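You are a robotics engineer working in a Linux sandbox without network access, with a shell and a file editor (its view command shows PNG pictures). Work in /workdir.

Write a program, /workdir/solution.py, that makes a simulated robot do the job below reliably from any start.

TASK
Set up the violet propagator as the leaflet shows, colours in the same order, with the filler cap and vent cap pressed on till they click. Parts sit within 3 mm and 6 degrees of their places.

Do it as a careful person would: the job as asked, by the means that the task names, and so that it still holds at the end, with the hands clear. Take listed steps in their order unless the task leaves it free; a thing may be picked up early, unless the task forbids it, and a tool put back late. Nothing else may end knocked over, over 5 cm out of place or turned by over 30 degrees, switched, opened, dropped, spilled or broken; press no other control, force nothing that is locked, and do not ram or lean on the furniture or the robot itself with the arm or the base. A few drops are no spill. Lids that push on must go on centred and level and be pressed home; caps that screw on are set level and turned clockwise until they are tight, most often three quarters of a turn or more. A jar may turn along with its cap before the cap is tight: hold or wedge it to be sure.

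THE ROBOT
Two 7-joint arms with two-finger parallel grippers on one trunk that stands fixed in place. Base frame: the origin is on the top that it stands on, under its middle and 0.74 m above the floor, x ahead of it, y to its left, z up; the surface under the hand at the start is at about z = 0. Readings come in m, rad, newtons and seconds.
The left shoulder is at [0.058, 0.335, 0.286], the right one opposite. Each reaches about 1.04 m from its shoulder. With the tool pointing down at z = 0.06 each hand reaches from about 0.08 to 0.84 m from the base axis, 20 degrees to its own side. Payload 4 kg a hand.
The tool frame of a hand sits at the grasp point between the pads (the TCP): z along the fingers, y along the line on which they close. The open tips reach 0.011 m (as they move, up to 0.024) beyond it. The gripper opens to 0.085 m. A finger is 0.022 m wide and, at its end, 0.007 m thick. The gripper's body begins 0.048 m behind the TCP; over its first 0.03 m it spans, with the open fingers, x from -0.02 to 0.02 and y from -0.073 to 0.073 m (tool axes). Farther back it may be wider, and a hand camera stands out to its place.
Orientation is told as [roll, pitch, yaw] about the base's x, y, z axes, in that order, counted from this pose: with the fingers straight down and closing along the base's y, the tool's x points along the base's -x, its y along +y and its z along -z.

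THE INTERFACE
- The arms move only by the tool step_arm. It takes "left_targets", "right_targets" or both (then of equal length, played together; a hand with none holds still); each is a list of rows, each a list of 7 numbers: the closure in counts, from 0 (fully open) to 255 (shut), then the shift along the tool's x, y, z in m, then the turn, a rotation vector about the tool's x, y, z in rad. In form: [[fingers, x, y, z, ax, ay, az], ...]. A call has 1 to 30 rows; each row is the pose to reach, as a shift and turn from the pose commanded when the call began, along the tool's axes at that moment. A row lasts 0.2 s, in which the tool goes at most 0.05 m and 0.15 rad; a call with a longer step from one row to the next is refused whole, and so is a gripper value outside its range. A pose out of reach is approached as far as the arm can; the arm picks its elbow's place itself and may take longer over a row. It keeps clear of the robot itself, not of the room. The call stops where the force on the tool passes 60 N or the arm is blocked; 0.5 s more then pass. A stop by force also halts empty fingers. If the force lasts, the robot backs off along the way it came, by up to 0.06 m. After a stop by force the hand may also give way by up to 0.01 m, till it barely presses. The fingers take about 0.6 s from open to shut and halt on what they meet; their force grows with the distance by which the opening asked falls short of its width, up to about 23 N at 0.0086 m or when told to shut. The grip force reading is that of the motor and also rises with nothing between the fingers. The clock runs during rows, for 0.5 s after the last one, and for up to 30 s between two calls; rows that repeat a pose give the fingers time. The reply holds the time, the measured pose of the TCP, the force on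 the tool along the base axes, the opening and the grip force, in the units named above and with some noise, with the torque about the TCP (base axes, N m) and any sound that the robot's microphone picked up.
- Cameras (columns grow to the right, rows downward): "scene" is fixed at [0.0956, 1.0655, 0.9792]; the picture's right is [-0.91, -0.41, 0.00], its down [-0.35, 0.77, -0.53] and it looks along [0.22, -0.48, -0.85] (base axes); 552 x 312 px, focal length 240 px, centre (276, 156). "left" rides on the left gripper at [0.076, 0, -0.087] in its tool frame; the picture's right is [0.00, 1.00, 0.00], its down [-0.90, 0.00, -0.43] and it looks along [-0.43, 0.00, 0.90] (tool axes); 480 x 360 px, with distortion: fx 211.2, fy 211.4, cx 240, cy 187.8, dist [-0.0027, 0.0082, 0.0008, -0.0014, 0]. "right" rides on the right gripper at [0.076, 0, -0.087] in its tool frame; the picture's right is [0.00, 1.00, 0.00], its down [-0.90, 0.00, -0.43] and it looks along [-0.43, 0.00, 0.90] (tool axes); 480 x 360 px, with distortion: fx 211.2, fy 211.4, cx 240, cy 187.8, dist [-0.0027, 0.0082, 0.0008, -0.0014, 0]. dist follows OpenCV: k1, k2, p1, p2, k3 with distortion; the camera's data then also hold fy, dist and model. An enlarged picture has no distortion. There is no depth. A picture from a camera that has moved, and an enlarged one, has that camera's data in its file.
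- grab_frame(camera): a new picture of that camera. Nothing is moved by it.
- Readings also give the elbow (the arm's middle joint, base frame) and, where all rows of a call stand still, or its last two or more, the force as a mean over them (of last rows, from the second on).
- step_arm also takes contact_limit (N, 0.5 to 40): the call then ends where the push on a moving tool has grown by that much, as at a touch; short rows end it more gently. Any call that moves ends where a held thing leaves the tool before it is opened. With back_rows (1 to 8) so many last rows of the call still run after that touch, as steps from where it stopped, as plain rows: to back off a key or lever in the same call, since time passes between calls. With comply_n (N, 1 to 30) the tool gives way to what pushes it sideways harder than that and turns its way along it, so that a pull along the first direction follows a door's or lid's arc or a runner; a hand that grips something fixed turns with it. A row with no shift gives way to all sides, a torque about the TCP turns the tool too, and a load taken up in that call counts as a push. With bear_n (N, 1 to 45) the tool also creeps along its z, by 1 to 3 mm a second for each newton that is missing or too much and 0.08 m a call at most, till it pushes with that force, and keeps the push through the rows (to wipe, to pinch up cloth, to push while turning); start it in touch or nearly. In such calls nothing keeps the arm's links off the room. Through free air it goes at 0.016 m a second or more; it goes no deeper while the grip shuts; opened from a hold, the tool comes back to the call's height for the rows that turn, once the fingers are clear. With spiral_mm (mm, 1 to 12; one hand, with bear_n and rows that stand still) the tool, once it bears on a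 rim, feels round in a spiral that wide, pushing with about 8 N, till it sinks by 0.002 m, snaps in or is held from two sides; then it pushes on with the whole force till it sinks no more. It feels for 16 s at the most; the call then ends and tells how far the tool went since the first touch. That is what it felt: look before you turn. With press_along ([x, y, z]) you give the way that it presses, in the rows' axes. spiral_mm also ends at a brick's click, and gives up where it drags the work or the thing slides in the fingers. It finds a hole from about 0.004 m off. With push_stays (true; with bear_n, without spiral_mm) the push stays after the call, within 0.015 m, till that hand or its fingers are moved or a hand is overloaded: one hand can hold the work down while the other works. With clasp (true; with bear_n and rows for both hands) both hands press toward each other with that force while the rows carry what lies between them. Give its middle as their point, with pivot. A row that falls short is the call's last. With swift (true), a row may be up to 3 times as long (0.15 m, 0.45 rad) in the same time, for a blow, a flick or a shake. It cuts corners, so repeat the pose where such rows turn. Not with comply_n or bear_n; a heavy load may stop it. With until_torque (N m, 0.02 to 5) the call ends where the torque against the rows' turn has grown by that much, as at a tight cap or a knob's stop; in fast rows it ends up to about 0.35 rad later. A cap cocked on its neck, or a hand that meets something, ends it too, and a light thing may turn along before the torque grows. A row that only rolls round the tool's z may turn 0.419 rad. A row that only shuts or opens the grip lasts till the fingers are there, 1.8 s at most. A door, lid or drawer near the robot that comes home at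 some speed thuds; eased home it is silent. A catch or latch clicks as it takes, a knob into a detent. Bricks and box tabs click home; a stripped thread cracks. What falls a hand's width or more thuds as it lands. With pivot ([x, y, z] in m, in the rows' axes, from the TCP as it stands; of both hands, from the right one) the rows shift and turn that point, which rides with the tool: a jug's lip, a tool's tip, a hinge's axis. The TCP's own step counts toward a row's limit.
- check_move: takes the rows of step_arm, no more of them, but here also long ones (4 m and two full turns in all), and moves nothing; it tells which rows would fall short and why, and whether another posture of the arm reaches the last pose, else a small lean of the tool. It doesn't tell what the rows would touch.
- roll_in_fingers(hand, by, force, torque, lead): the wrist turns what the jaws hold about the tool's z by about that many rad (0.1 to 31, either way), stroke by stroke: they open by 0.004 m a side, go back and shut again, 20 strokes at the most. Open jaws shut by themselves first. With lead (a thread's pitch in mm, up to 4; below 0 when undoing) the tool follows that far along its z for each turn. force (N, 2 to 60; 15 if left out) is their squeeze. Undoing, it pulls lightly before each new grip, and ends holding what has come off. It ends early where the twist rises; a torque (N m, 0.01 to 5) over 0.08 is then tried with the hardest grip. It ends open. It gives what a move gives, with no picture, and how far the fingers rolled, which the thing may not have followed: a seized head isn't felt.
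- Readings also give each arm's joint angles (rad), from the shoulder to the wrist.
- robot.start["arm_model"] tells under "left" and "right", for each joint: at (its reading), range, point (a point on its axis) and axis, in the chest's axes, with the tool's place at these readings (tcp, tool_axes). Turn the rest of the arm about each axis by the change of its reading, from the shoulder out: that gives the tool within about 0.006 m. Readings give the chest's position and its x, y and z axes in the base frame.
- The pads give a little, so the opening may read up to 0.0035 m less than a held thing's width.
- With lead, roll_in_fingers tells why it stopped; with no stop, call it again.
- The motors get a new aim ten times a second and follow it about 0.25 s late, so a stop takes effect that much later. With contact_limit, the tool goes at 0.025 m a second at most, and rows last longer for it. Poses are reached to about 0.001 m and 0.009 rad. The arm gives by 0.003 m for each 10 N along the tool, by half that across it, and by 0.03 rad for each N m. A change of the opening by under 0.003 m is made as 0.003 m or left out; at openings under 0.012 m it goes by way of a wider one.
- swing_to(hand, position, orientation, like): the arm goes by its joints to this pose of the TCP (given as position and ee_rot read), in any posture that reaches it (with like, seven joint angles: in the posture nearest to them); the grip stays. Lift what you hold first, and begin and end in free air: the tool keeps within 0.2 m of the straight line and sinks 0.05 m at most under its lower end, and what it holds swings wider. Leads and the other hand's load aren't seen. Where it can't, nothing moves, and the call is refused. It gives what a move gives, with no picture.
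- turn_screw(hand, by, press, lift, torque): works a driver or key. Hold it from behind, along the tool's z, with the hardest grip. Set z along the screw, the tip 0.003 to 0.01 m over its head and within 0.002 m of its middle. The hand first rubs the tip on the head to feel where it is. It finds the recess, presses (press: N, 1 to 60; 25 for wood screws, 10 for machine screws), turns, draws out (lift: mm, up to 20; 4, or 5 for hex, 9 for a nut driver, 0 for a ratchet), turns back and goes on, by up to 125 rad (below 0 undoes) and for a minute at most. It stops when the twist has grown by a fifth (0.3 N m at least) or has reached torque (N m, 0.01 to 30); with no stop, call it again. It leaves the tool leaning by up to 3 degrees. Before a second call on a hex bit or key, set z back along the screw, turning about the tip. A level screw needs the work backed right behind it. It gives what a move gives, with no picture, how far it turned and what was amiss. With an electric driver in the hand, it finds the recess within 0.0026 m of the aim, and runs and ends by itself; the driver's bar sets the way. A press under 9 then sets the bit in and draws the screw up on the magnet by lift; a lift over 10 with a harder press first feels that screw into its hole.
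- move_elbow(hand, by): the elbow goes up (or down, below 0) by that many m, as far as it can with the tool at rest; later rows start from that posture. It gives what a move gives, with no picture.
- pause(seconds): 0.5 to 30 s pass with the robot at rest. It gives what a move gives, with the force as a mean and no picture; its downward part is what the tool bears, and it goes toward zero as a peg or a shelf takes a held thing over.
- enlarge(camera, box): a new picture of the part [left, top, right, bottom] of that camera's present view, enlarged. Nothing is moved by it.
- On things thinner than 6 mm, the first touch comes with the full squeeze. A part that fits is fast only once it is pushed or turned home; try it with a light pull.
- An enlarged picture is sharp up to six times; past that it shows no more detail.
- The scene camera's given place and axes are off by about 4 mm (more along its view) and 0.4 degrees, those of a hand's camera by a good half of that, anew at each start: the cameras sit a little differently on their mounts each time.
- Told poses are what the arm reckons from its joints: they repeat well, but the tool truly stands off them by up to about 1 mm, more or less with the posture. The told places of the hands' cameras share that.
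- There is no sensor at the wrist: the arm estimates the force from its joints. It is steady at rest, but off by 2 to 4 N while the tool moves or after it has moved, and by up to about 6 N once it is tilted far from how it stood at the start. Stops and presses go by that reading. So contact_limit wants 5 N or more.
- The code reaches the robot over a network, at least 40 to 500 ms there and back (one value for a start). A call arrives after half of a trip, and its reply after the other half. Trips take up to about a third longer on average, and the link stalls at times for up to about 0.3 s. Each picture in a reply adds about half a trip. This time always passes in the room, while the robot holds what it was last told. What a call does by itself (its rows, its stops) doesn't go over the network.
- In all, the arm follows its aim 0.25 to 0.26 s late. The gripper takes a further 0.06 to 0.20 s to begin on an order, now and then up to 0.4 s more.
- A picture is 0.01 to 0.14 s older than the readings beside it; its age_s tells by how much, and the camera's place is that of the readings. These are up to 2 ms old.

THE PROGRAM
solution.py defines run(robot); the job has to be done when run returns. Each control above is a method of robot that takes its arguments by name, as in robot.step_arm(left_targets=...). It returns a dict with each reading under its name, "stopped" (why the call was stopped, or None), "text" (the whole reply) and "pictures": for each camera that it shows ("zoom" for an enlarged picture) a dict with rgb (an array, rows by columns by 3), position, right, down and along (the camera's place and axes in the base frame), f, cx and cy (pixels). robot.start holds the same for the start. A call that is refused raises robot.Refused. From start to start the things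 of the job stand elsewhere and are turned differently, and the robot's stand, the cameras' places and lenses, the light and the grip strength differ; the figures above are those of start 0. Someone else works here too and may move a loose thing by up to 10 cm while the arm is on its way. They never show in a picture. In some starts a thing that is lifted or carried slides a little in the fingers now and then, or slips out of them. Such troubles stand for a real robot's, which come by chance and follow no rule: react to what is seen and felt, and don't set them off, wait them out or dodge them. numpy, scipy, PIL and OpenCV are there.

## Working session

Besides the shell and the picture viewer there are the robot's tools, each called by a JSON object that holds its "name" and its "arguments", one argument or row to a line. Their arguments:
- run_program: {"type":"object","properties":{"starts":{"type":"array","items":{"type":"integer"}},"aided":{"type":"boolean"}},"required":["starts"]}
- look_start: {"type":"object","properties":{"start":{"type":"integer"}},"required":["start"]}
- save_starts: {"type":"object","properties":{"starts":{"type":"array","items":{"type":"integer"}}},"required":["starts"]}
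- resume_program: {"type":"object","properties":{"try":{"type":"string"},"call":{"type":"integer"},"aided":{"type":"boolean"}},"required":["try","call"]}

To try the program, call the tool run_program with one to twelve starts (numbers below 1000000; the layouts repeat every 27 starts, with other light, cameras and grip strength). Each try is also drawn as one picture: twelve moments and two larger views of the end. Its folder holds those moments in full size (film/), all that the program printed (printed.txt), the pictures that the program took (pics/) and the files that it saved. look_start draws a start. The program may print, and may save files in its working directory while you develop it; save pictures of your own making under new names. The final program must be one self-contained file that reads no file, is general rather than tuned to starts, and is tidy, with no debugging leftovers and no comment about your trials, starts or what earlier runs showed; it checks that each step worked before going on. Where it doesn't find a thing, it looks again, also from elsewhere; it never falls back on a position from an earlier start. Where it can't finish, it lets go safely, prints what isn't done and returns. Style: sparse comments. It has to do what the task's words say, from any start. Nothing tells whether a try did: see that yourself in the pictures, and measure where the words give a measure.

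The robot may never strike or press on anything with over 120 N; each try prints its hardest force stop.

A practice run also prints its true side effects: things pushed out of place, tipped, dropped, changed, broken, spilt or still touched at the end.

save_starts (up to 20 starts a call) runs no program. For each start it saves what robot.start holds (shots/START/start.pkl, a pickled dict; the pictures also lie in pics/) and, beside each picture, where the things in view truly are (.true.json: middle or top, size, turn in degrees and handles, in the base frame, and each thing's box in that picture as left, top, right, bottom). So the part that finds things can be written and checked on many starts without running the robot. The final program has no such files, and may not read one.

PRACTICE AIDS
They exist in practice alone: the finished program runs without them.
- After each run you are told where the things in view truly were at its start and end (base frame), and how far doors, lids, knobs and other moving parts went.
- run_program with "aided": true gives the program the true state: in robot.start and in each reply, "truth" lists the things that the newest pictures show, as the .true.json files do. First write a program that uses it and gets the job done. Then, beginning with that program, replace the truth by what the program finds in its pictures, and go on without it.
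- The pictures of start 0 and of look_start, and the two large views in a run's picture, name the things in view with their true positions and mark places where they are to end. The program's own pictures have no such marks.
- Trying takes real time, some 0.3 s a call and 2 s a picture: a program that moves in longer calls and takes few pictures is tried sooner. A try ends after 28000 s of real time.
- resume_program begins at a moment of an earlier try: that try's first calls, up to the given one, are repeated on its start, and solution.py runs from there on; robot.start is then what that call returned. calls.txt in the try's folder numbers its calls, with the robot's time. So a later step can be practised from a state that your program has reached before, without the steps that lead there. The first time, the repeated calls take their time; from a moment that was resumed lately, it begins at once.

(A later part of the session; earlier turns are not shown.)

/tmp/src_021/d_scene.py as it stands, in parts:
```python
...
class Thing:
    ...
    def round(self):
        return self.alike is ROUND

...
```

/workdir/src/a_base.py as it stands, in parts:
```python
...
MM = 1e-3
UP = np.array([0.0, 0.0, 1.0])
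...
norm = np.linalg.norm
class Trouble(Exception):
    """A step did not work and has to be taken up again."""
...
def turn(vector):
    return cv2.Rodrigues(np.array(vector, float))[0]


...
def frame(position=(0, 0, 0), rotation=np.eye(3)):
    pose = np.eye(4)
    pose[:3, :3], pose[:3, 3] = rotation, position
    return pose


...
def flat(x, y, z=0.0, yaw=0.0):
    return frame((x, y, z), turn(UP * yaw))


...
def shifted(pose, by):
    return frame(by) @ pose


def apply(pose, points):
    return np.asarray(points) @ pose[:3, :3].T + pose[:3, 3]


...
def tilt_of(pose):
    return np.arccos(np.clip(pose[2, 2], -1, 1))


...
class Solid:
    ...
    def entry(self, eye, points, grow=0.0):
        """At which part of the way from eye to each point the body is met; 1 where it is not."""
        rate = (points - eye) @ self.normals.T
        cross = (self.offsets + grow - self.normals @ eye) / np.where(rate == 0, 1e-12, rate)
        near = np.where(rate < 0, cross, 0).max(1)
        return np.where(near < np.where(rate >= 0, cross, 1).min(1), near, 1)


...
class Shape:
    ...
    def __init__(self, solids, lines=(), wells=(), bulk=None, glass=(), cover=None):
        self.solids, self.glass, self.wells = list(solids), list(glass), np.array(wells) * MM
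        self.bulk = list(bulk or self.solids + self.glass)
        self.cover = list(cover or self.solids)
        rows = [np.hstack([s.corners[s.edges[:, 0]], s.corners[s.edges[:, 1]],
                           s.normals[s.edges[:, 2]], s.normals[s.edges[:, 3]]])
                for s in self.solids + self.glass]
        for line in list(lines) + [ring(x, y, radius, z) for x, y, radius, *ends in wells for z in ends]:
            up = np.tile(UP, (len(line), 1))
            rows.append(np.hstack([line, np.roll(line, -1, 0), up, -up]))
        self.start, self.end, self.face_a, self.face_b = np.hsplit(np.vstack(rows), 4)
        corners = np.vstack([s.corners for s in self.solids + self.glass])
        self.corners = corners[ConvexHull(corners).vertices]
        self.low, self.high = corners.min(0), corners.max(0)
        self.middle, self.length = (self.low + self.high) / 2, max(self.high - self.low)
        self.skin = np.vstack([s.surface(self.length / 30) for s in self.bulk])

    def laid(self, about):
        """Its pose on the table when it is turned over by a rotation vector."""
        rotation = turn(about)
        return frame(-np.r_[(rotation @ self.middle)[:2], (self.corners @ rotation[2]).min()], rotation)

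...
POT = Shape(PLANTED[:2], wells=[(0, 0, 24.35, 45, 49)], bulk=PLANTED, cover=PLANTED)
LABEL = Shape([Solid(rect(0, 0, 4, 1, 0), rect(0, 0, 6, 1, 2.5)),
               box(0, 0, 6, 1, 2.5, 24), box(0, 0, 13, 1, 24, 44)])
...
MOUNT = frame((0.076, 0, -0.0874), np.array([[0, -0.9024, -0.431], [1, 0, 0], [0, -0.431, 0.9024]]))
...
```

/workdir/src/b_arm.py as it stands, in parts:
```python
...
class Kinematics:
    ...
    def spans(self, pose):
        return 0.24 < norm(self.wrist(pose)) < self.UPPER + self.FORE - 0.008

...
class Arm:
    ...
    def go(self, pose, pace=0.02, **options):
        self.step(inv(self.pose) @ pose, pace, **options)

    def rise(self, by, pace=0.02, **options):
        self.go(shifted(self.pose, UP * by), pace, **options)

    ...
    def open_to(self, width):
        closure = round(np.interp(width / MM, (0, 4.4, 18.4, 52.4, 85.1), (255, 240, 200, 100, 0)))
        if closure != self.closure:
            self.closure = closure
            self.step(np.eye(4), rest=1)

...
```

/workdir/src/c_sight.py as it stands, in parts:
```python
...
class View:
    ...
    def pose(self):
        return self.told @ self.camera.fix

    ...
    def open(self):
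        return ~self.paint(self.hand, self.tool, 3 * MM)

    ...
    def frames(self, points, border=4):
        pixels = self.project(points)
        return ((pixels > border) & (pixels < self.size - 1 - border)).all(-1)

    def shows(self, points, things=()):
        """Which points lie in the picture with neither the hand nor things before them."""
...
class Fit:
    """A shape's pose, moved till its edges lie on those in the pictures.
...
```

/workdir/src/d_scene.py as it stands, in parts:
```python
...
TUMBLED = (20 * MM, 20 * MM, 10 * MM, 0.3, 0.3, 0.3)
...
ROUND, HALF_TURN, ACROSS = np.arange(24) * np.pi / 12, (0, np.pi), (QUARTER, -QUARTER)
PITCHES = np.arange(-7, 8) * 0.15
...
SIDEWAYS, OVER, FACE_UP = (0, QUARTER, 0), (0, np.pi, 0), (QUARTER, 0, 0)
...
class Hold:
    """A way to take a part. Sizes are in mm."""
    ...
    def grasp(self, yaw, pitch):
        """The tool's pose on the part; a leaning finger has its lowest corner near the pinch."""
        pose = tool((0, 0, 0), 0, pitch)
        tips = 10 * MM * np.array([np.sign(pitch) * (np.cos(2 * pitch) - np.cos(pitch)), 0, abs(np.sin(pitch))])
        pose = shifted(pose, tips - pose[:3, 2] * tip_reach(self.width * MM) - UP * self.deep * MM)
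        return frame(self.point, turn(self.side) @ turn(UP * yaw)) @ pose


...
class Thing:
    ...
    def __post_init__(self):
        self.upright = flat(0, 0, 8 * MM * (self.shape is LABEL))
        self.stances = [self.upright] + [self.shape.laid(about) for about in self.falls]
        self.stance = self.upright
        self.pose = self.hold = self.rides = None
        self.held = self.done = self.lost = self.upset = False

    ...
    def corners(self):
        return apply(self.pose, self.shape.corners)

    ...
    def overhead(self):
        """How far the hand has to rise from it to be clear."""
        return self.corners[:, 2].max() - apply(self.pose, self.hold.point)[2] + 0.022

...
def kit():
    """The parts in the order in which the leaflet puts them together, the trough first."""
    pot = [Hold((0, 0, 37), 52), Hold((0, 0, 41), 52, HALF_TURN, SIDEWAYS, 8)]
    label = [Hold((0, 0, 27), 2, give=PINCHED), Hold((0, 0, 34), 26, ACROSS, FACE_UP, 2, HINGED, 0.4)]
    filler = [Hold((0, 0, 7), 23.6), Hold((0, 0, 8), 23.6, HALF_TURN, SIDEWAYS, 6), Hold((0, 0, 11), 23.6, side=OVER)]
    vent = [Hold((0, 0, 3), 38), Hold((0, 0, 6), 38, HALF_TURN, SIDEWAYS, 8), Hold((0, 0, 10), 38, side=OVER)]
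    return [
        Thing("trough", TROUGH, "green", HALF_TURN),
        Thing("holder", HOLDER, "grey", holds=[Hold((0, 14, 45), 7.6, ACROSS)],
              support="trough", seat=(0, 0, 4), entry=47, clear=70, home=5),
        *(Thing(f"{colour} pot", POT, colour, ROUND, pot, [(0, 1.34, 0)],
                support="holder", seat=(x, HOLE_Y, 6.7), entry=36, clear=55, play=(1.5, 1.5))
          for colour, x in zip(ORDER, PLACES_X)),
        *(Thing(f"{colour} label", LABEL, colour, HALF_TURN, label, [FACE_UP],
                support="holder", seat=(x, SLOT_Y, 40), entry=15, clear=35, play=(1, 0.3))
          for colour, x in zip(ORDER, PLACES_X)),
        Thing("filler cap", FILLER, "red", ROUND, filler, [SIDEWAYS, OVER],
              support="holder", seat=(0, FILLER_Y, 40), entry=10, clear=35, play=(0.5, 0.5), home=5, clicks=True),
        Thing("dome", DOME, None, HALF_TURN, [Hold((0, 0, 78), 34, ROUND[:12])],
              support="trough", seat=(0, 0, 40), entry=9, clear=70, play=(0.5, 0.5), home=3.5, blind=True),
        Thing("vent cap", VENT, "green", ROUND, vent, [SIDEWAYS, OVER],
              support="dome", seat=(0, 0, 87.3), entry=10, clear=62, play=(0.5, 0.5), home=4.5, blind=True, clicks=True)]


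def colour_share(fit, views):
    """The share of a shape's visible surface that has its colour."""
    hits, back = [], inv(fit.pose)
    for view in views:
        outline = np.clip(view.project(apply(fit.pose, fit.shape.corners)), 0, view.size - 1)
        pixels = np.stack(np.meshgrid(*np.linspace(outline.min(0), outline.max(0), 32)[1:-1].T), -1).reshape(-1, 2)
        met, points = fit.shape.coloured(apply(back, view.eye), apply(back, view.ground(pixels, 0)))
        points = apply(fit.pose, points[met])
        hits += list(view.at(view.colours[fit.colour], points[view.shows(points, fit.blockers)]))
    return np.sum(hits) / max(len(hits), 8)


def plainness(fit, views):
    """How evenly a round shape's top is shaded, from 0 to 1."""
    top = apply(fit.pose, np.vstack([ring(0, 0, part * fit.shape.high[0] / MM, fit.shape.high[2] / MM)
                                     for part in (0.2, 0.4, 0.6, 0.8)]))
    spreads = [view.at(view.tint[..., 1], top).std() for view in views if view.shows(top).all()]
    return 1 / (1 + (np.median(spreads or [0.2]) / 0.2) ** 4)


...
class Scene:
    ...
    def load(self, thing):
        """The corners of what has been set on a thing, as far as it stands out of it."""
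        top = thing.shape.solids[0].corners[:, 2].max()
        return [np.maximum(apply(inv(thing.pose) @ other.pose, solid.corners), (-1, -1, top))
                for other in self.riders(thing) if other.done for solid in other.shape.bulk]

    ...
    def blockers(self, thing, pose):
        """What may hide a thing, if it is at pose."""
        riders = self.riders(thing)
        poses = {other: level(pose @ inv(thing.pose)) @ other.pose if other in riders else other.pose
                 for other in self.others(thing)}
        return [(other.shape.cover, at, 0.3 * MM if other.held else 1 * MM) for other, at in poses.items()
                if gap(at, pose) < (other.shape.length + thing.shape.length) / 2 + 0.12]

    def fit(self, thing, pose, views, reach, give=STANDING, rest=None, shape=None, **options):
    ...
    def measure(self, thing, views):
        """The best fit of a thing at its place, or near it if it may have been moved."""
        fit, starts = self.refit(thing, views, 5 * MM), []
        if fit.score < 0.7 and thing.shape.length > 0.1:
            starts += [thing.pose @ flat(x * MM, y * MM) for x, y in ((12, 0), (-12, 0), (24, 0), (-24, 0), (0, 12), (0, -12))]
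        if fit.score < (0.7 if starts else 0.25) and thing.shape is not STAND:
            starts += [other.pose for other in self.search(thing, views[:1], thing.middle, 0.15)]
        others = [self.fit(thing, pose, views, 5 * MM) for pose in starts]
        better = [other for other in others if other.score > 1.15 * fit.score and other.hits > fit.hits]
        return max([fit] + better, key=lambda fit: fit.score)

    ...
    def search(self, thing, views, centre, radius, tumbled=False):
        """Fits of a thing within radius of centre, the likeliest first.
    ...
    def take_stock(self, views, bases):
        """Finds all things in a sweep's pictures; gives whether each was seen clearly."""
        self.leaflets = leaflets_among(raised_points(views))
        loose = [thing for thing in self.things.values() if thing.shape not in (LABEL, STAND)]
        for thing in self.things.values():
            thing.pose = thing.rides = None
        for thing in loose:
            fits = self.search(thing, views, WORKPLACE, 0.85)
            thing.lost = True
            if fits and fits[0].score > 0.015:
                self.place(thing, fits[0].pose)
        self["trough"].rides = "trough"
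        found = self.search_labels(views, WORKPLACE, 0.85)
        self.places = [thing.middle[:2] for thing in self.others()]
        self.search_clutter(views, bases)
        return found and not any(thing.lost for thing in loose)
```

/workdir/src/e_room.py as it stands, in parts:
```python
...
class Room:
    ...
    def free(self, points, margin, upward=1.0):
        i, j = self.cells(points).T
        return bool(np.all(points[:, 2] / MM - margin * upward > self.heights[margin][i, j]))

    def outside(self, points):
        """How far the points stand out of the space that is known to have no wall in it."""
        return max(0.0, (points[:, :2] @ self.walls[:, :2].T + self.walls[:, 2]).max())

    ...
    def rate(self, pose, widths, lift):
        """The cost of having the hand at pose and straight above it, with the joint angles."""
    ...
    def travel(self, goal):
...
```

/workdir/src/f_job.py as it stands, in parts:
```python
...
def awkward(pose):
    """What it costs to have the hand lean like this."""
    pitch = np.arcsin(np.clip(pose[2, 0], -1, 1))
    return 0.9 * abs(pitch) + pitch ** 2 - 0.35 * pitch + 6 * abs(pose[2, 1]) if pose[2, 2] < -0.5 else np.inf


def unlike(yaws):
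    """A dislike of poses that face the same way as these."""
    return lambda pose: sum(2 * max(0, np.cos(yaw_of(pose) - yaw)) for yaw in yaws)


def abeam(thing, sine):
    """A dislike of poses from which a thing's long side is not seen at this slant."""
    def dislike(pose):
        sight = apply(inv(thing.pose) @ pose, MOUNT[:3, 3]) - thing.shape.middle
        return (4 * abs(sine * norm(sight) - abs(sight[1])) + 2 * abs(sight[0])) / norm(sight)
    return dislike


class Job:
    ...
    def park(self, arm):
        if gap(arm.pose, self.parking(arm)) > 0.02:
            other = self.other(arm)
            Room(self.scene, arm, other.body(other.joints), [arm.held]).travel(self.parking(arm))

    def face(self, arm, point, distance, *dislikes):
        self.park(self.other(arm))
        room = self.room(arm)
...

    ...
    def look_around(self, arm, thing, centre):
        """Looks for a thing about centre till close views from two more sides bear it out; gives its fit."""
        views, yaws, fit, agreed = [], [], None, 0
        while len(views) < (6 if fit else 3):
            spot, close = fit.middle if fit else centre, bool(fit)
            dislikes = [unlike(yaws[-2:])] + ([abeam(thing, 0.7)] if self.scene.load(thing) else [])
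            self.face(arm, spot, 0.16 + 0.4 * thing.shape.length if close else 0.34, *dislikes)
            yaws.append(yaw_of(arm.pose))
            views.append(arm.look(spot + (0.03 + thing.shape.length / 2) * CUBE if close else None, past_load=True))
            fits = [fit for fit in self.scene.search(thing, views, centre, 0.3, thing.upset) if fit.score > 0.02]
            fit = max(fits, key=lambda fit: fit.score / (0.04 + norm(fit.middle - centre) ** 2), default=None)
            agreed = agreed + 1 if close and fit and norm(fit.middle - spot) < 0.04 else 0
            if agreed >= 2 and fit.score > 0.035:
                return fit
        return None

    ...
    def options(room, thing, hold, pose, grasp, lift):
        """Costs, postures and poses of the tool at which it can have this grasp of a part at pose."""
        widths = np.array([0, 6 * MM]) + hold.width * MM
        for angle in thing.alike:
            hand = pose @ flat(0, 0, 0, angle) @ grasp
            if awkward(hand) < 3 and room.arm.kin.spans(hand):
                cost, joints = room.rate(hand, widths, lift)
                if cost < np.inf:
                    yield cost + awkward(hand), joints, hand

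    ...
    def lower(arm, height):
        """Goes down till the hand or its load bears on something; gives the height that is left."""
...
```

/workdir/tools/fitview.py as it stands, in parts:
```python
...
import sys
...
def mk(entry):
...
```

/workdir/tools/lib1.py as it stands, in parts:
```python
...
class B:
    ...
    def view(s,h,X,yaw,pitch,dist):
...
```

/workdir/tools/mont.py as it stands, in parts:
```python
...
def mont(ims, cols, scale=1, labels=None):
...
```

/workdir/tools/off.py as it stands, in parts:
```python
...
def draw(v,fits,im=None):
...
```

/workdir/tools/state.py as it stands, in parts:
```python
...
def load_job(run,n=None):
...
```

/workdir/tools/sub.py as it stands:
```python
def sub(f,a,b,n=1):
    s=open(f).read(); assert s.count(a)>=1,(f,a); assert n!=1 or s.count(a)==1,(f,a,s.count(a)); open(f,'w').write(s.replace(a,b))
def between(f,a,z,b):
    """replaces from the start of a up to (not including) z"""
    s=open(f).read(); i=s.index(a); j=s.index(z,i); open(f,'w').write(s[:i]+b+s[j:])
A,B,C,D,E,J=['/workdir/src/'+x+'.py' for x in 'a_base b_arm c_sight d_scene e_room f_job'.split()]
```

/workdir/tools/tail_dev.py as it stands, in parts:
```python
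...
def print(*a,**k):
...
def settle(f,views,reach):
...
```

View /workdir/v/f.png

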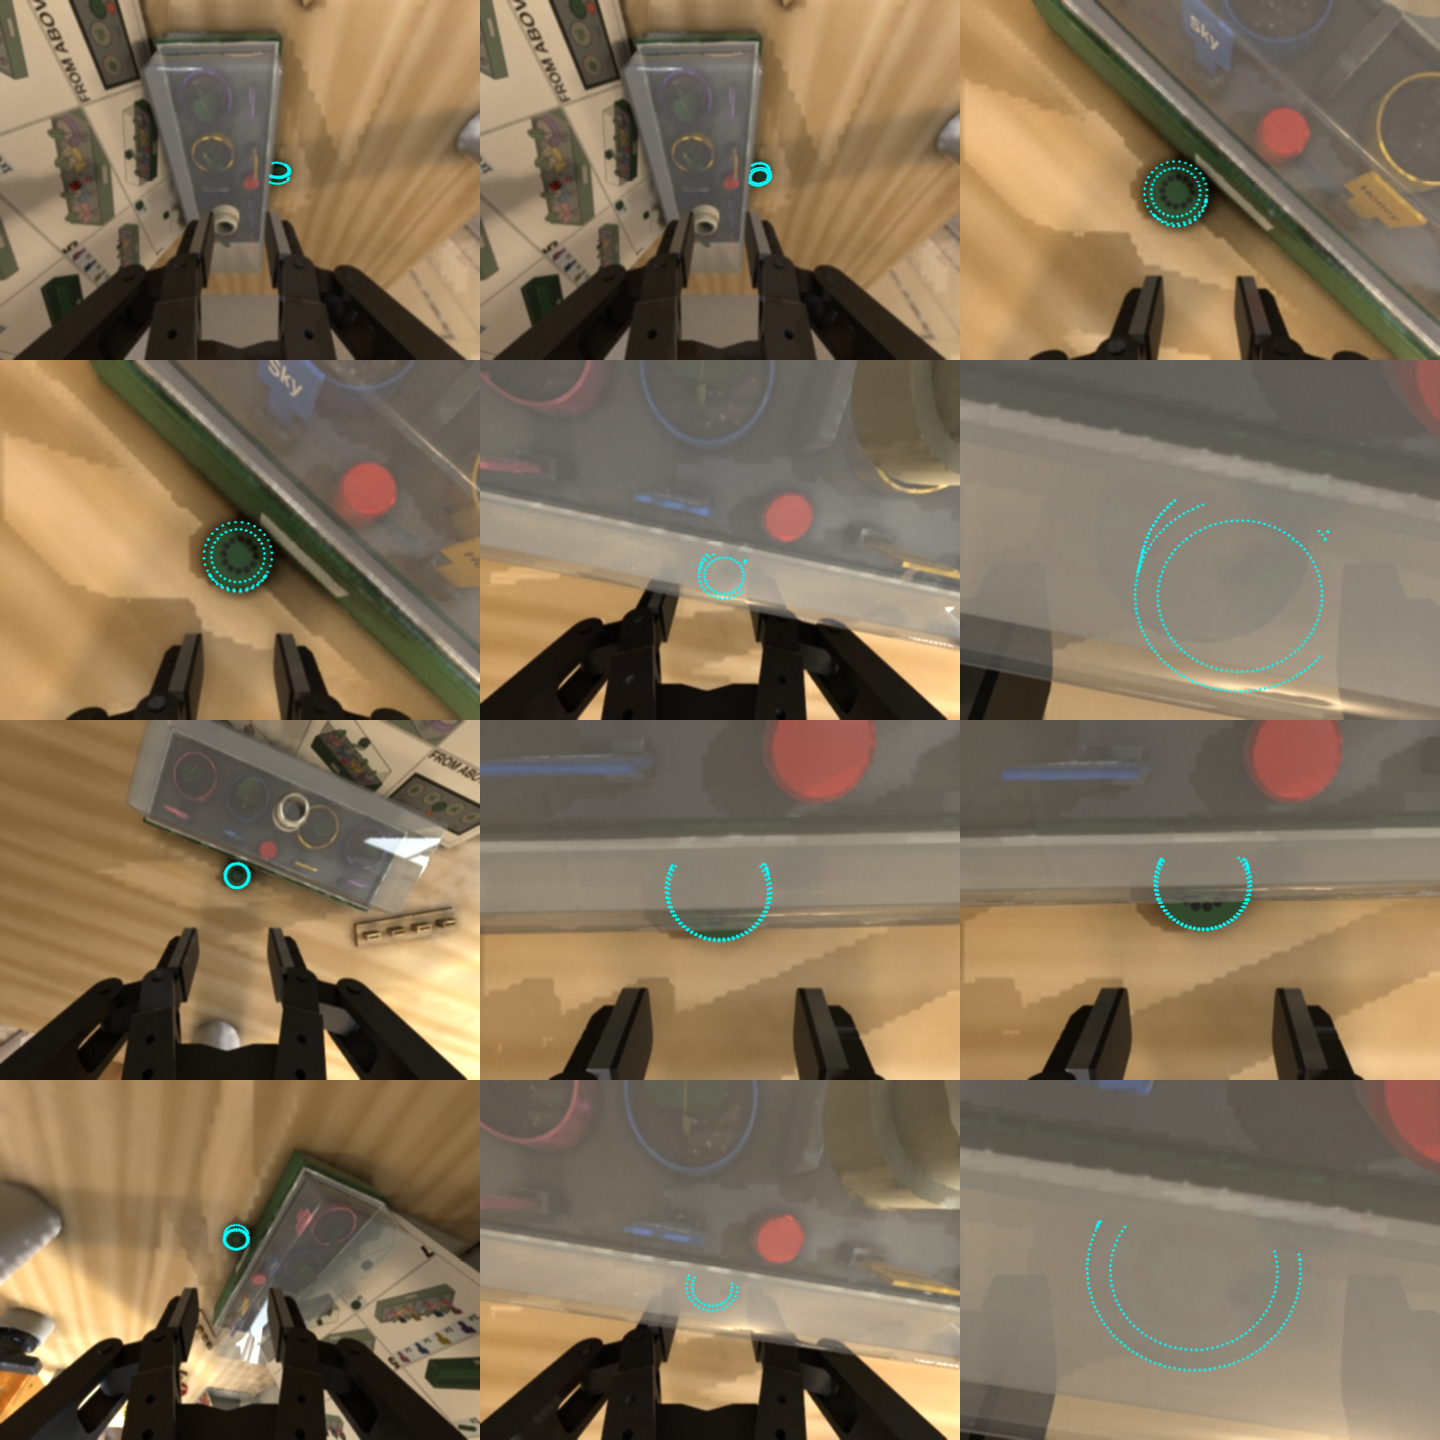

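```bash
cd /workdir/tools; cp -r ../src ../v/src_1900; python3 - <<'E'
exec(open('/workdir/tools/sub.py').read())
sub(D,'''    pot = [Hold((0, 0, 37), 52), Hold((0, 0, 41), 52, HALF_TURN, SIDEWAYS, 8)]''','''    pot = [Hold((0, 0, 37), 52), Hold((0, 0, 41), 52, HALF_TURN, SIDEWAYS, 8), Hold((0, 0, 45), 52, side=OVER)]''')
sub(D,'''pot, [(0, 1.34, 0)],''','''pot, [(0, 1.34, 0), OVER],''')
sub(D,'''    """How evenly a round shape's top is shaded, from 0 to 1."""''','''    """How evenly a round shape's top is shaded from afar, from 0 to 1."""''')
sub(D,'''for view in views if view.shows(top).all()]
    return 1 / (1 + (np.median(spreads or [0.2]) / 0.2) ** 4)''','''for view in views
               if view.f < 1000 * norm(top[0] - view.eye) and view.shows(top, fit.blockers).all()]
    return 1 / (1 + (np.median(spreads or [0.1]) / 0.2) ** 4)''')
sub(D,'''        return [(other.shape.cover, at, 0.3 * MM if other.held else 1 * MM) for other, at in poses.items()
                if gap''','''        return [(other.shape.cover + other.shape.glass * thing.small, at, 0.3 * MM if other.held else 1 * MM)
                for other, at in poses.items() if gap''')
sub(D,'''        self.upright = flat(0, 0, 8 * MM * (self.shape is LABEL))
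''','''        self.small, self.upright = self.shape.length < 0.1, flat(0, 0, 8 * MM * (self.shape is LABEL))
''')
sub(D,'''if fit.score < 0.7 and thing.shape.length > 0.1:''','''if fit.score < 0.7 and not thing.small:''')
sub(A,'''    def laid(self, about):''','''    def top(self, pose):
        return np.r_[apply(pose, self.middle)[:2], apply(pose, self.corners)[:, 2].max()]

    def laid(self, about):''')
sub(D,'''return self.corners[:, 2].max() - apply(self.pose, self.hold.point)[2] + 0.022''','''return (self.shape.top(self.pose) - apply(self.pose, self.hold.point))[2] + 0.022''')
sub(E,'''    def outside(self, points):''','''    def hides(self, point, pose):
        """Whether anything stands between a point and the camera of a hand at pose."""
        return not self.free(np.linspace(point + UP * 2 * MM, apply(pose, MOUNT[:3, 3]), 40)[1:], 0)

    def outside(self, points):''')
sub(J,'''        views, yaws, fit, agreed = [], [], None, 0
''','''        views, yaws, fit, agreed, room = [], [], None, 0, self.room(arm, thing)
''')
sub(J,'''            dislikes = [unlike(yaws[-2:])] + ([abeam(thing, 0.7)] if self.scene.load(thing) else [])
            self.face(arm, spot, 0.16 + 0.4 * thing.shape.length if close else 0.34, *dislikes)
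''','''            slant = abeam(thing, 0.7) if self.scene.load(thing) else lambda pose: 5 * thing.small * room.hides(spot, pose)
            self.face(arm, spot, 0.16 + 0.4 * thing.shape.length if close else 0.34, unlike(yaws[-2:]), slant)
''')
sub(J,'''        widths = np.array([0, 6 * MM]) + hold.width * MM
''','''        widths, top = np.array([0, 6 * MM]) + hold.width * MM, thing.shape.top(pose)
''')
sub(J,'''            if awkward(hand) < 3 and room.arm.kin.spans(hand):
''','''            if awkward(hand) < 3 and room.arm.kin.spans(hand) and not room.hides(top, hand):
''')
sub(J,'''        thing.lost = True
        raise Trouble(f"no hand can get at the {thing.name}")
''','''        thing.lost = True
        if thing.upset and thing.small and not thing.slotted:
            self.drag(thing)
        raise Trouble(f"no hand can get at the {thing.name}")

    def drag(self, thing):
        """Draws a part out of a tight spot, with the shut fingers pressed on its top."""
        choices, outline = [], thing.corners + UP * 3 * MM
        ways = 0.08 * np.c_[np.cos(ROUND), np.sin(ROUND), 0 * ROUND]
        for arm in self.arms:
            room = self.room(arm, thing)
            open_ways = [(sum(not room.free(outline + way, margin, 0) for margin in room.heights), way) for way in ways
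                         if room.free(np.vstack(np.linspace(outline, outline + way, 12)[1:]), 0)]
            for yaw, pitch in itertools.product(ROUND, PITCHES[1::2]):
                hand = frame(thing.shape.top(thing.pose)) @ Hold((0, 0, 0), 0).grasp(yaw, pitch)
                if (cost := awkward(hand) + room.rate(hand, [0], 0.06)[0]) < np.inf:
                    choices += [(cost + tight + room.rate(shifted(hand, way), [0], 0.06)[0], arm, hand, way)
                                for tight, way in sorted(open_ways, key=lambda entry: entry[0])[:8]]
        cost, arm, hand, way = min(choices, key=lambda entry: entry[0], default=(np.inf,) * 4)
        if cost < np.inf:
            self.park(self.other(arm))
            arm.open_to(0)
            self.room(arm).travel(shifted(hand, UP * 0.03))
            self.lower(arm, 0.03)
            arm.go(shifted(arm.pose, way), 0.004, bear_n=8, press_along=(-arm.pose[2, :3]).tolist())
            arm.rise(0.04)
            thing.pose = shifted(thing.pose, way)
''')
E
grep -n "length [<>]" ../src/*.py | cut -c1-150; cat state.py; cat t_seek.py | head -20
```

```text
../src/d_scene.py:70:        self.small, self.upright = self.shape.length < 0.1, flat(0, 0, 8 * MM * (self.shape is LABEL))
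../src/d_scene.py:346:                if (0.25 < length / shape.length < 2.4 and norm(middle - centre[:2]) < radius + shape.length / 2
../src/d_scene.py:397:                     if length < 0.05 and norm(middle - centre[:2]) < radius]
../src/f_job.py:173:            if arm.held and arm.held.shape.length > LABEL.length:
../src/f_job.py:348:        if shape.length > 0.2:
../src/f_job.py:495:            if thing.shape.length < 0.2:
import sys
from off import *
class Fake:
    class Refused(Exception): pass
    def __init__(s,start): s.start=start
def load_job(run,n=None):
    d=glob.glob(f'/workdir/runs/{run}*')[0]; s=int(d.split('start')[-1])
    f=sorted(glob.glob(d+'/state*.pkl'))[-1] if n is None else d+'/state%03d.pkl'%n
    st=pickle.load(open(f,'rb'))
    start=pickle.load(open(f'/workdir/shots/{s if s<39 else s%27}/start.pkl','rb')); start['arm_model']=st['model'] or start['arm_model']
    job=Job(Fake(start))
    for n,x in st['things'].items(): vars(job.scene[n]).update(x)
    vars(job.scene).update(st['scene'])
    for n,k in st.get('holds',{}).items(): job.scene[n].hold=job.scene[n].holds[k]
    for a,x in zip(job.arms,st['arms']):
        vars(a.camera).update(x['cam']); a.closure=x['closure']; a.held=x['held'] and job.scene[x['held']]; a.grip=x['grip']
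        if 'joints' in x: a.joints,a.width=x['joints'],x['width']; a.pose=a.kin.forward(a.joints)[0]
    return job
def map_of(job,arm=0):
    r=job.room(job.arms[arm]); h=r.heights[0][600:1700,700:2500]
    im=cv2.applyColorMap(np.clip(h*1.5,0,255).astype(np.uint8),cv2.COLORMAP_TURBO); im[h==0]=30
    g=np.mgrid[0:1100:10,0:1800:10].reshape(2,-1).T; p=(g+(600,700))*MM+r.CORNER
    for u in g[(p@r.walls[:,:2].T+r.walls[:,2]).max(1)>0]: im[u[0]:u[0]+4,u[1]:u[1]+4]=140
    return cv2.resize(im[::-1,::-1],None,fx=.36,fy=.36,interpolation=cv2.INTER_AREA)
if __name__=='__main__':
    cv2.imwrite('/workdir/v/f.png',mont([map_of(load_job(r)) for r in sys.argv[1:]],2,1,sys.argv[1:]))
from state import *
from fitview import load,mk
import re,time
for run,n in (('029_start149',405),('029_start151',299),('029_start152',371)):
    T=open(glob.glob(f'/workdir/runs/{run}/log.txt')[0]).read().split('SEEK trough',1)[1]
    ks=[int(k) for k in re.findall(r'search#(\d+) trough',T)]; L=load(run); seen=set(); c=0
    for k in ks:
        ids=tuple(L[k][0])
        if ids in seen or c>=6: continue
        seen.add(ids); c+=1
        job=load_job(run,n); S=job.scene; tr=S['trough']; V,f=mk(L[k])
        arm=job.left
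        if arm.held: arm.held.pose=V[-1].tool@arm.grip
        for v in V:
            if arm.held: v.open=v.open&~v.paint(arm.held.shape.cover,v.tool@arm.grip,2*MM)
        t=time.time(); R=S.search(tr,V,tr.middle,0.3)
        print(run[-3:],k,len(V),'dist %.2f'%norm(V[-1].eye-tr.middle),[('%.2f sup %.2f'%(f.score,f.support),np.round((f.middle-tr.middle)[:2]/MM).tolist()) for f in R[:2]],'%.1fs'%(time.time()-t))
```

```bash
cd /workdir/tools; python3 - <<'E'
exec(open('/workdir/tools/sub.py').read())
sub(J,"if shape.length > 0.2:","if not thing.small:")
sub(J,"if thing.shape.length < 0.2:","if thing.small:")
E
cat > t_re.py <<'E'
# t_re.py RUN STATE NAME k... : repeats searches on saved views
from state import *
from fitview import load,mk
import time
run,n,name=sys.argv[1],int(sys.argv[2]),sys.argv[3]; L=load(run)
for k in map(int,sys.argv[4:]):
    job=load_job(run,n); S=job.scene; th=S[name]; th.held=False; V,f=mk(L[k]); V[0].camera.fitted=True
    t=time.time(); R=S.search(th,V,f.middle,0.3,True)
    print(k,len(V),[('%.2f sup %.2f t%.0f%s'%(f.score,f.support,np.degrees(tilt_of(f.pose)),'F'*(f.rest is f.pose)),np.round(f.middle/MM).astype(int).tolist()) for f in R[:3]],'%.1fs'%(time.time()-t))
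E
ls ../runs/033_start164/state* ../runs/033_start162/state* | xargs -n1 basename | xargs
python3 t_re.py 033_start164 125 "blue pot" 152 162 177 237 355 > /tmp/f1.txt 2>&1 & python3 t_re.py 033_start163 491 "vent cap" 675 694 713 728 746 751 765 831 848 851 870 901 > /tmp/f2.txt 2>&1; wait; cat /tmp/f1.txt /tmp/f2.txt | cut -c1-190
```

```text
state048.pkl state061.pkl state076.pkl state088.pkl state106.pkl state118.pkl state131.pkl state145.pkl state155.pkl state166.pkl state179.pkl state192.pkl state204.pkl state217.pkl state230.pkl state244.pkl state256.pkl state266.pkl state277.pkl state284.pkl state293.pkl state300.pkl state306.pkl state313.pkl state319.pkl state044.pkl state055.pkl state065.pkl state075.pkl state089.pkl state100.pkl state112.pkl state125.pkl
Traceback (most recent call last):
  File "/workdir/tools/t_re.py", line 8, in <module>
    t=time.time(); R=S.search(th,V,f.middle,0.3,True)
                     ~~~~~~~~^^^^^^^^^^^^^^^^^^^^^^^^
  File "/workdir/src/d_scene.py", line 377, in search
    free = tumbled and self.fit(thing, pose, views, 8 * MM, TUMBLED, pose)
                       ~~~~~~~~^^^^^^^^^^^^^^^^^^^^^^^^^^^^^^^^^^^^^^^^^^^
  File "/workdir/src/d_scene.py", line 297, in fit
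    fit = Fit(shape or thing.shape, thing.colour, pose, give, self.blockers(thing, pose), rest, **options)
                                                              ~~~~~~~~~~~~~^^^^^^^^^^^^^
  File "/workdir/src/d_scene.py", line 291, in blockers
    return [(other.shape.cover + other.shape.glass * thing.small, at, 0.3 * MM if other.held else 1 * MM)
                                 ~~~~~~~~~~~~~~~~~~^~~~~~~~~~~~~
TypeError: can't multiply sequence by non-int of type 'numpy.bool'
Traceback (most recent call last):
  File "/workdir/tools/t_re.py", line 8, in <module>
    t=time.time(); R=S.search(th,V,f.middle,0.3,True)
                     ~~~~~~~~^^^^^^^^^^^^^^^^^^^^^^^^
  File "/workdir/src/d_scene.py", line 377, in search
    free = tumbled and self.fit(thing, pose, views, 8 * MM, TUMBLED, pose)
                       ~~~~~~~~^^^^^^^^^^^^^^^^^^^^^^^^^^^^^^^^^^^^^^^^^^^
  File "/workdir/src/d_scene.py", line 297, in fit
    fit = Fit(shape or thing.shape, thing.colour, pose, give, self.blockers(thing, pose), rest, **options)
                                                              ~~~~~~~~~~~~~^^^^^^^^^^^^^
  File "/workdir/src/d_scene.py", line 291, in blockers
    return [(other.shape.cover + other.shape.glass * thing.small, at, 0.3 * MM if other.held else 1 * MM)
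                                 ~~~~~~~~~~~~~~~~~~^~~~~~~~~~~~~
TypeError: can't multiply sequence by non-int of type 'numpy.bool'
```

```bash
cd /workdir/tools; python3 - <<'E'
exec(open('/workdir/tools/sub.py').read())
sub(A,"(self.low + self.high) / 2, max(self.high - self.low)","(self.low + self.high) / 2, float(max(self.high - self.low))")
E
python3 t_re.py 033_start164 125 "blue pot" 152 162 177 237 355 > /tmp/f1.txt 2>&1 & python3 t_re.py 033_start163 491 "vent cap" 675 694 713 728 746 751 765 831 848 851 870 901 > /tmp/f2.txt 2>&1; wait; cat /tmp/f1.txt /tmp/f2.txt | cut -c1-190
```

```text
152 1 [('0.11 sup 0.53 t180', [208, 83, 24]), ('0.05 sup 0.44 t180', [211, 91, 24]), ('0.04 sup 0.58 t56F', [218, 87, 45])] 2.5s
162 2 [('0.04 sup 0.39 t160F', [211, 80, 23]), ('0.02 sup 0.32 t77F', [201, 73, -1]), ('0.02 sup 0.32 t98F', [221, 85, 21])] 5.5s
177 3 [('0.02 sup 0.29 t167F', [215, 78, 37]), ('0.01 sup 0.46 t180', [-42, -46, 25]), ('0.01 sup 0.21 t77', [210, 74, 23])] 12.9s
237 1 [('0.19 sup 0.66 t154F', [222, 75, 48]), ('0.08 sup 0.48 t77', [211, 89, 23]), ('0.05 sup 0.42 t95F', [215, 71, 28])] 3.1s
355 1 [('0.11 sup 0.52 t77', [210, 75, 23]), ('0.09 sup 0.49 t77', [211, 75, 23]), ('0.08 sup 0.50 t158F', [224, 85, 50])] 3.1s
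675 1 [('0.68 sup 0.95 t0', [364, 411, 7]), ('0.61 sup 0.94 t0', [364, 411, 7]), ('0.38 sup 0.77 t164F', [367, 406, 16])] 2.8s
694 1 [('0.53 sup 0.94 t0', [365, 410, 6]), ('0.27 sup 0.78 t22F', [377, 378, 49]), ('0.25 sup 0.75 t165F', [376, 381, 44])] 2.5s
713 2 [('0.36 sup 0.78 t3F', [363, 411, 4]), ('0.10 sup 0.50 t180', [365, 410, 6]), ('0.09 sup 0.48 t180', [365, 410, 6])] 5.4s
728 3 [('0.42 sup 0.81 t0', [363, 411, 6]), ('0.18 sup 0.60 t180', [363, 411, 6]), ('0.04 sup 0.42 t90', [363, 401, 19])] 8.5s
746 1 [('0.28 sup 0.67 t174F', [362, 409, -9]), ('0.23 sup 0.89 t0', [363, 409, 6]), ('0.20 sup 0.87 t0', [363, 410, 6])] 2.4s
751 2 [('0.09 sup 0.92 t0', [363, 409, 6]), ('0.09 sup 0.81 t41F', [362, 411, -4]), ('0.07 sup 0.58 t180', [366, 408, 7])] 4.7s
765 3 [('0.08 sup 0.73 t177F', [362, 411, 1]), ('0.06 sup 0.87 t0', [364, 410, 6]), ('0.06 sup 0.65 t137F', [362, 411, 2])] 3.5s
831 2 [('0.19 sup 0.68 t0', [363, 411, 7]), ('0.12 sup 0.51 t180', [365, 412, 7]), ('0.05 sup 0.43 t90', [363, 400, 19])] 2.6s
848 3 [('0.26 sup 0.76 t0', [363, 411, 6]), ('0.24 sup 0.65 t174F', [364, 412, -1]), ('0.05 sup 0.41 t90', [362, 400, 19])] 4.6s
851 1 [('0.37 sup 0.89 t0', [364, 410, 6]), ('0.27 sup 0.76 t72F', [361, 424, 27]), ('0.24 sup 0.67 t180', [364, 411, 7])] 1.8s
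870 2 [('0.14 sup 0.86 t0', [364, 410, 7]), ('0.14 sup 0.87 t0', [364, 410, 7]), ('0.10 sup 0.66 t180', [364, 410, 6])] 2.9s
901 3 [('0.15 sup 0.88 t0', [364, 410, 7]), ('0.14 sup 0.87 t0', [364, 410, 7]), ('0.09 sup 0.63 t180', [364, 411, 6])] 4.3s
```

```bash
cd /workdir/tools; cat > t3.py <<'E'
from state import *
from fitview import load,mk
L=load('033_start164'); seen={}
for e in L:
    if e[4]=='POT/blue' and e[0][0]>128:
        V,f=mk(e)
        for i,v in zip(e[0],V):
            if v.f>400 and v.frames(np.array([[.212,.08,.03]]),30).all(): seen[i]=v
V=list(seen.values())[:9]; print(len(seen))
best=None
for tilt in (180,165,150):
  for yaw in (0,) if tilt==180 else ROUND[::4]:
    p=flat(.212,.08,.024,yaw)@frame(rotation=turn((0,np.radians(tilt),0)))@flat(0,0,-.037)
    f=Fit(POT,'blue',p,TUMBLED,[],p); f.settle(V,10*MM); f.rest=f.pose; f.settle(V,4*MM)
    if best is None or f.support>best.support: best=f
f=best; print(f.support,np.degrees(tilt_of(f.pose)),apply(f.pose,(0,0,.037)),apply(f.pose,POT.corners)[:,2].min())
cv2.imwrite('/workdir/v/f.png',mont([draw(v,[f]) for v in V[:6]],3,.8))
E
python3 t3.py
```

```text
0
0.0 180.0 [0.212 0.08  0.024] 0.011999999999999997Traceback (most recent call last):
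  File "/workdir/tools/t3.py", line 17, in <module>
    cv2.imwrite('/workdir/v/f.png',mont([draw(v,[f]) for v in V[:6]],3,.8))
                                   ~~~~^^^^^^^^^^^^^^^^^^^^^^^^^^^^^^^^^^^
  File "/workdir/tools/mont.py", line 3, in mont
    h=max(i.shape[0] for i in ims); w=max(i.shape[1] for i in ims)
ValueError: max() iterable argument is empty
```

View /workdir/v/f.png

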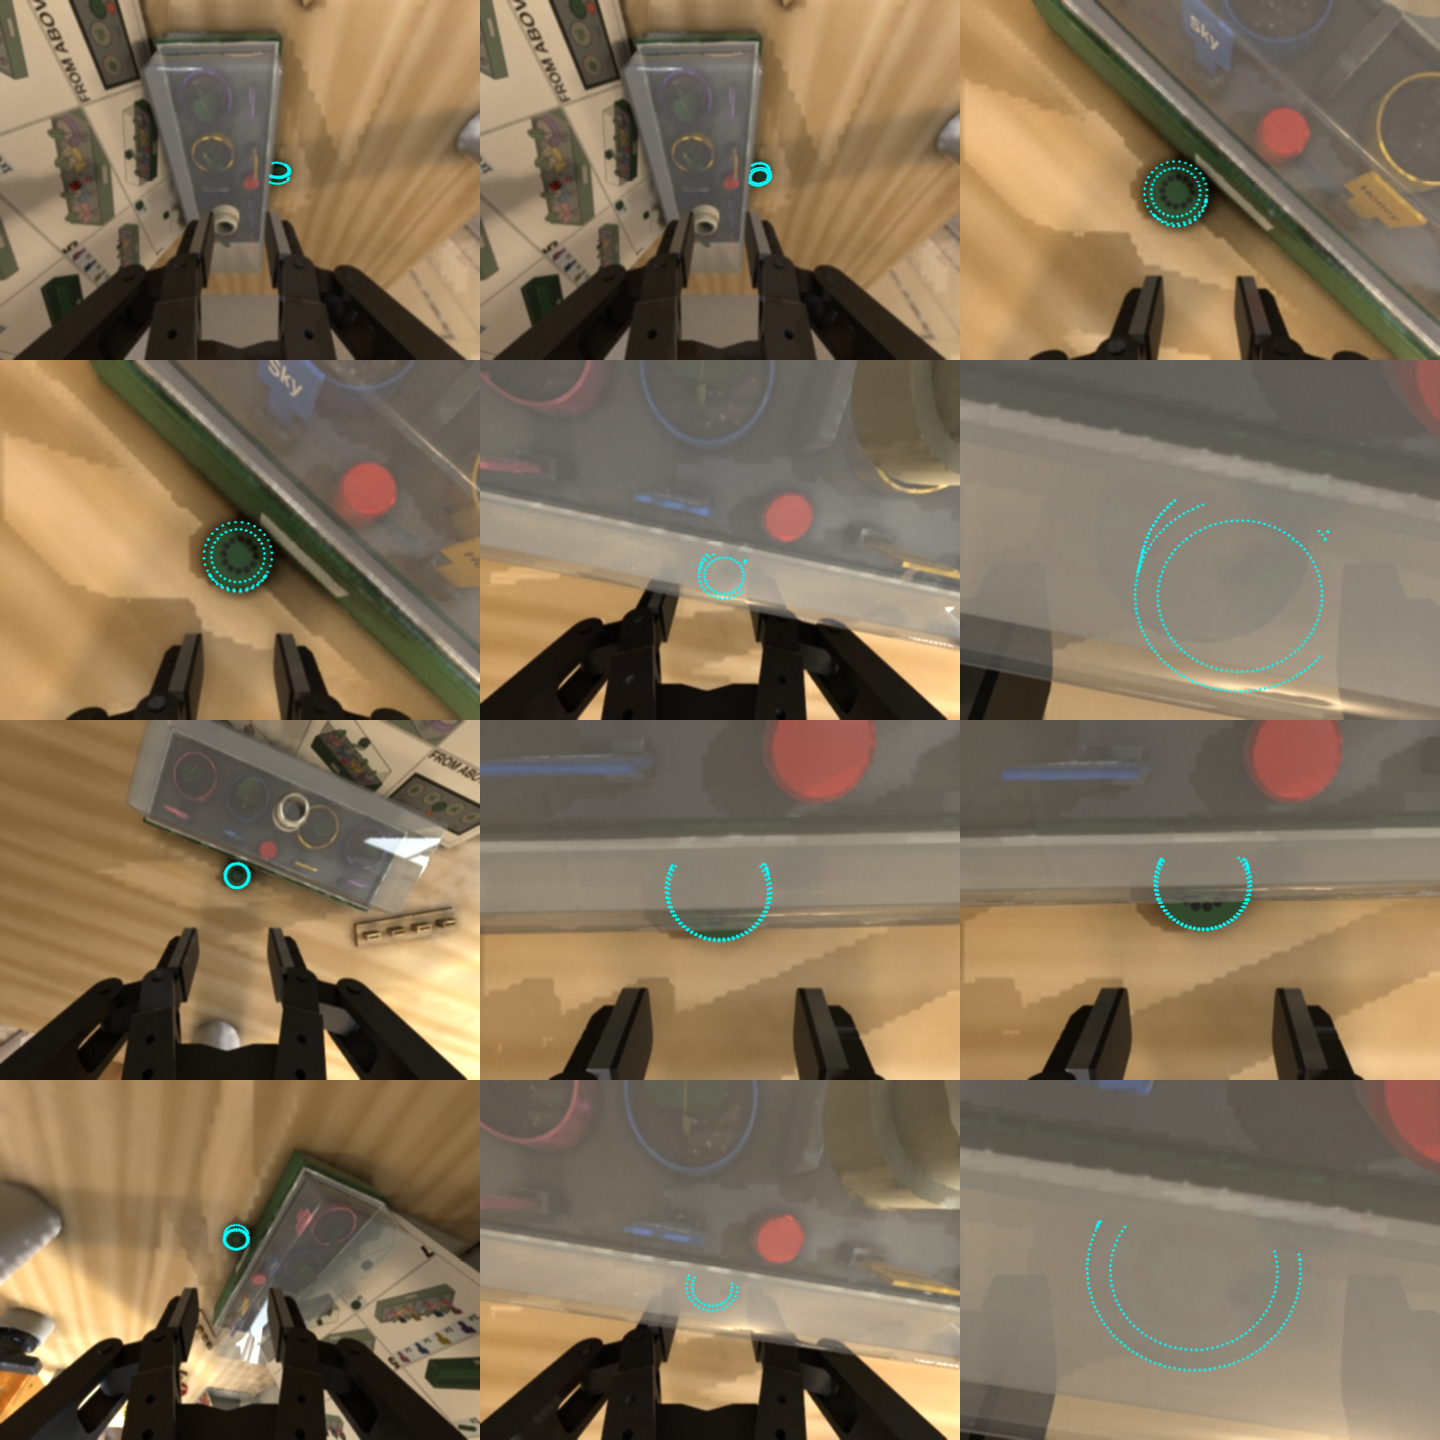

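```bash
cd /workdir/tools; cat fitview.py | head -20; python3 - <<'E'
from state import *
from fitview import load,mk
L=load('033_start164'); print([(L[k][0],L[k][4],[round(r[0]['f']) for r in L[k][1]]) for k in (152,162,177)])
E
```

```text
"""fitview.py run k [k...] : draws logged fits -> v/f.png"""
import sys
from off import *
def load(run):
    return pickle.load(open(glob.glob(f'/workdir/runs/{run}*/fits.pkl')[0],'rb'))
def mk(entry):
    ids,raws,fix,table,name,p0,p1,rest,firm,reach,bl=entry[:11]
    cam=Camera(); cam.fix,cam.table=fix,table
    V=[View(p,cam,w) for p,w in raws]
    B=[([Solid(c[:len(c)//2],c[len(c)//2:]) for c in cs],pose,g) for cs,pose,g in bl or []]
    name,_,col=name.partition('/'); col=None if col in('','None') else col
    f=Fit(globals()[name],col,p1,(1,)*6,B,rest,None,*entry[11:]); f.firmness=firm; f.start=p0; f.reach=reach
    return V,f
if __name__=='__main__':
    L=load(sys.argv[1]); ims=[]
    for k in sys.argv[2:]:
        c=k.endswith('c'); V,f=mk(L[int(k.rstrip('c'))])
        for v in V: ims.append(cv2.resize(draw(v,[f],classes(v) if c else None),(480,360),interpolation=cv2.INTER_AREA))
    while len(ims)%3 and len(ims)>3: ims.append(ims[0]*0)
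    cv2.imwrite('/workdir/v/f.png',np.vstack([np.hstack(ims[i:i+3]) for i in range(0,len(ims),3)]))
[([131], 'POT/blue', [211]), ([131, 133], 'POT/blue', [211, 359]), ([131, 133, 135], 'POT/blue', [211, 359, 359])]
```

```bash
cd /workdir/tools; sed -i 's/v.f>400/v.f>300/' t3.py; python3 t3.py
```

```text
13
0.8577215765037601 143.2462770788891 [0.21293636 0.07945208 0.02414045] -0.001014710198428026
```

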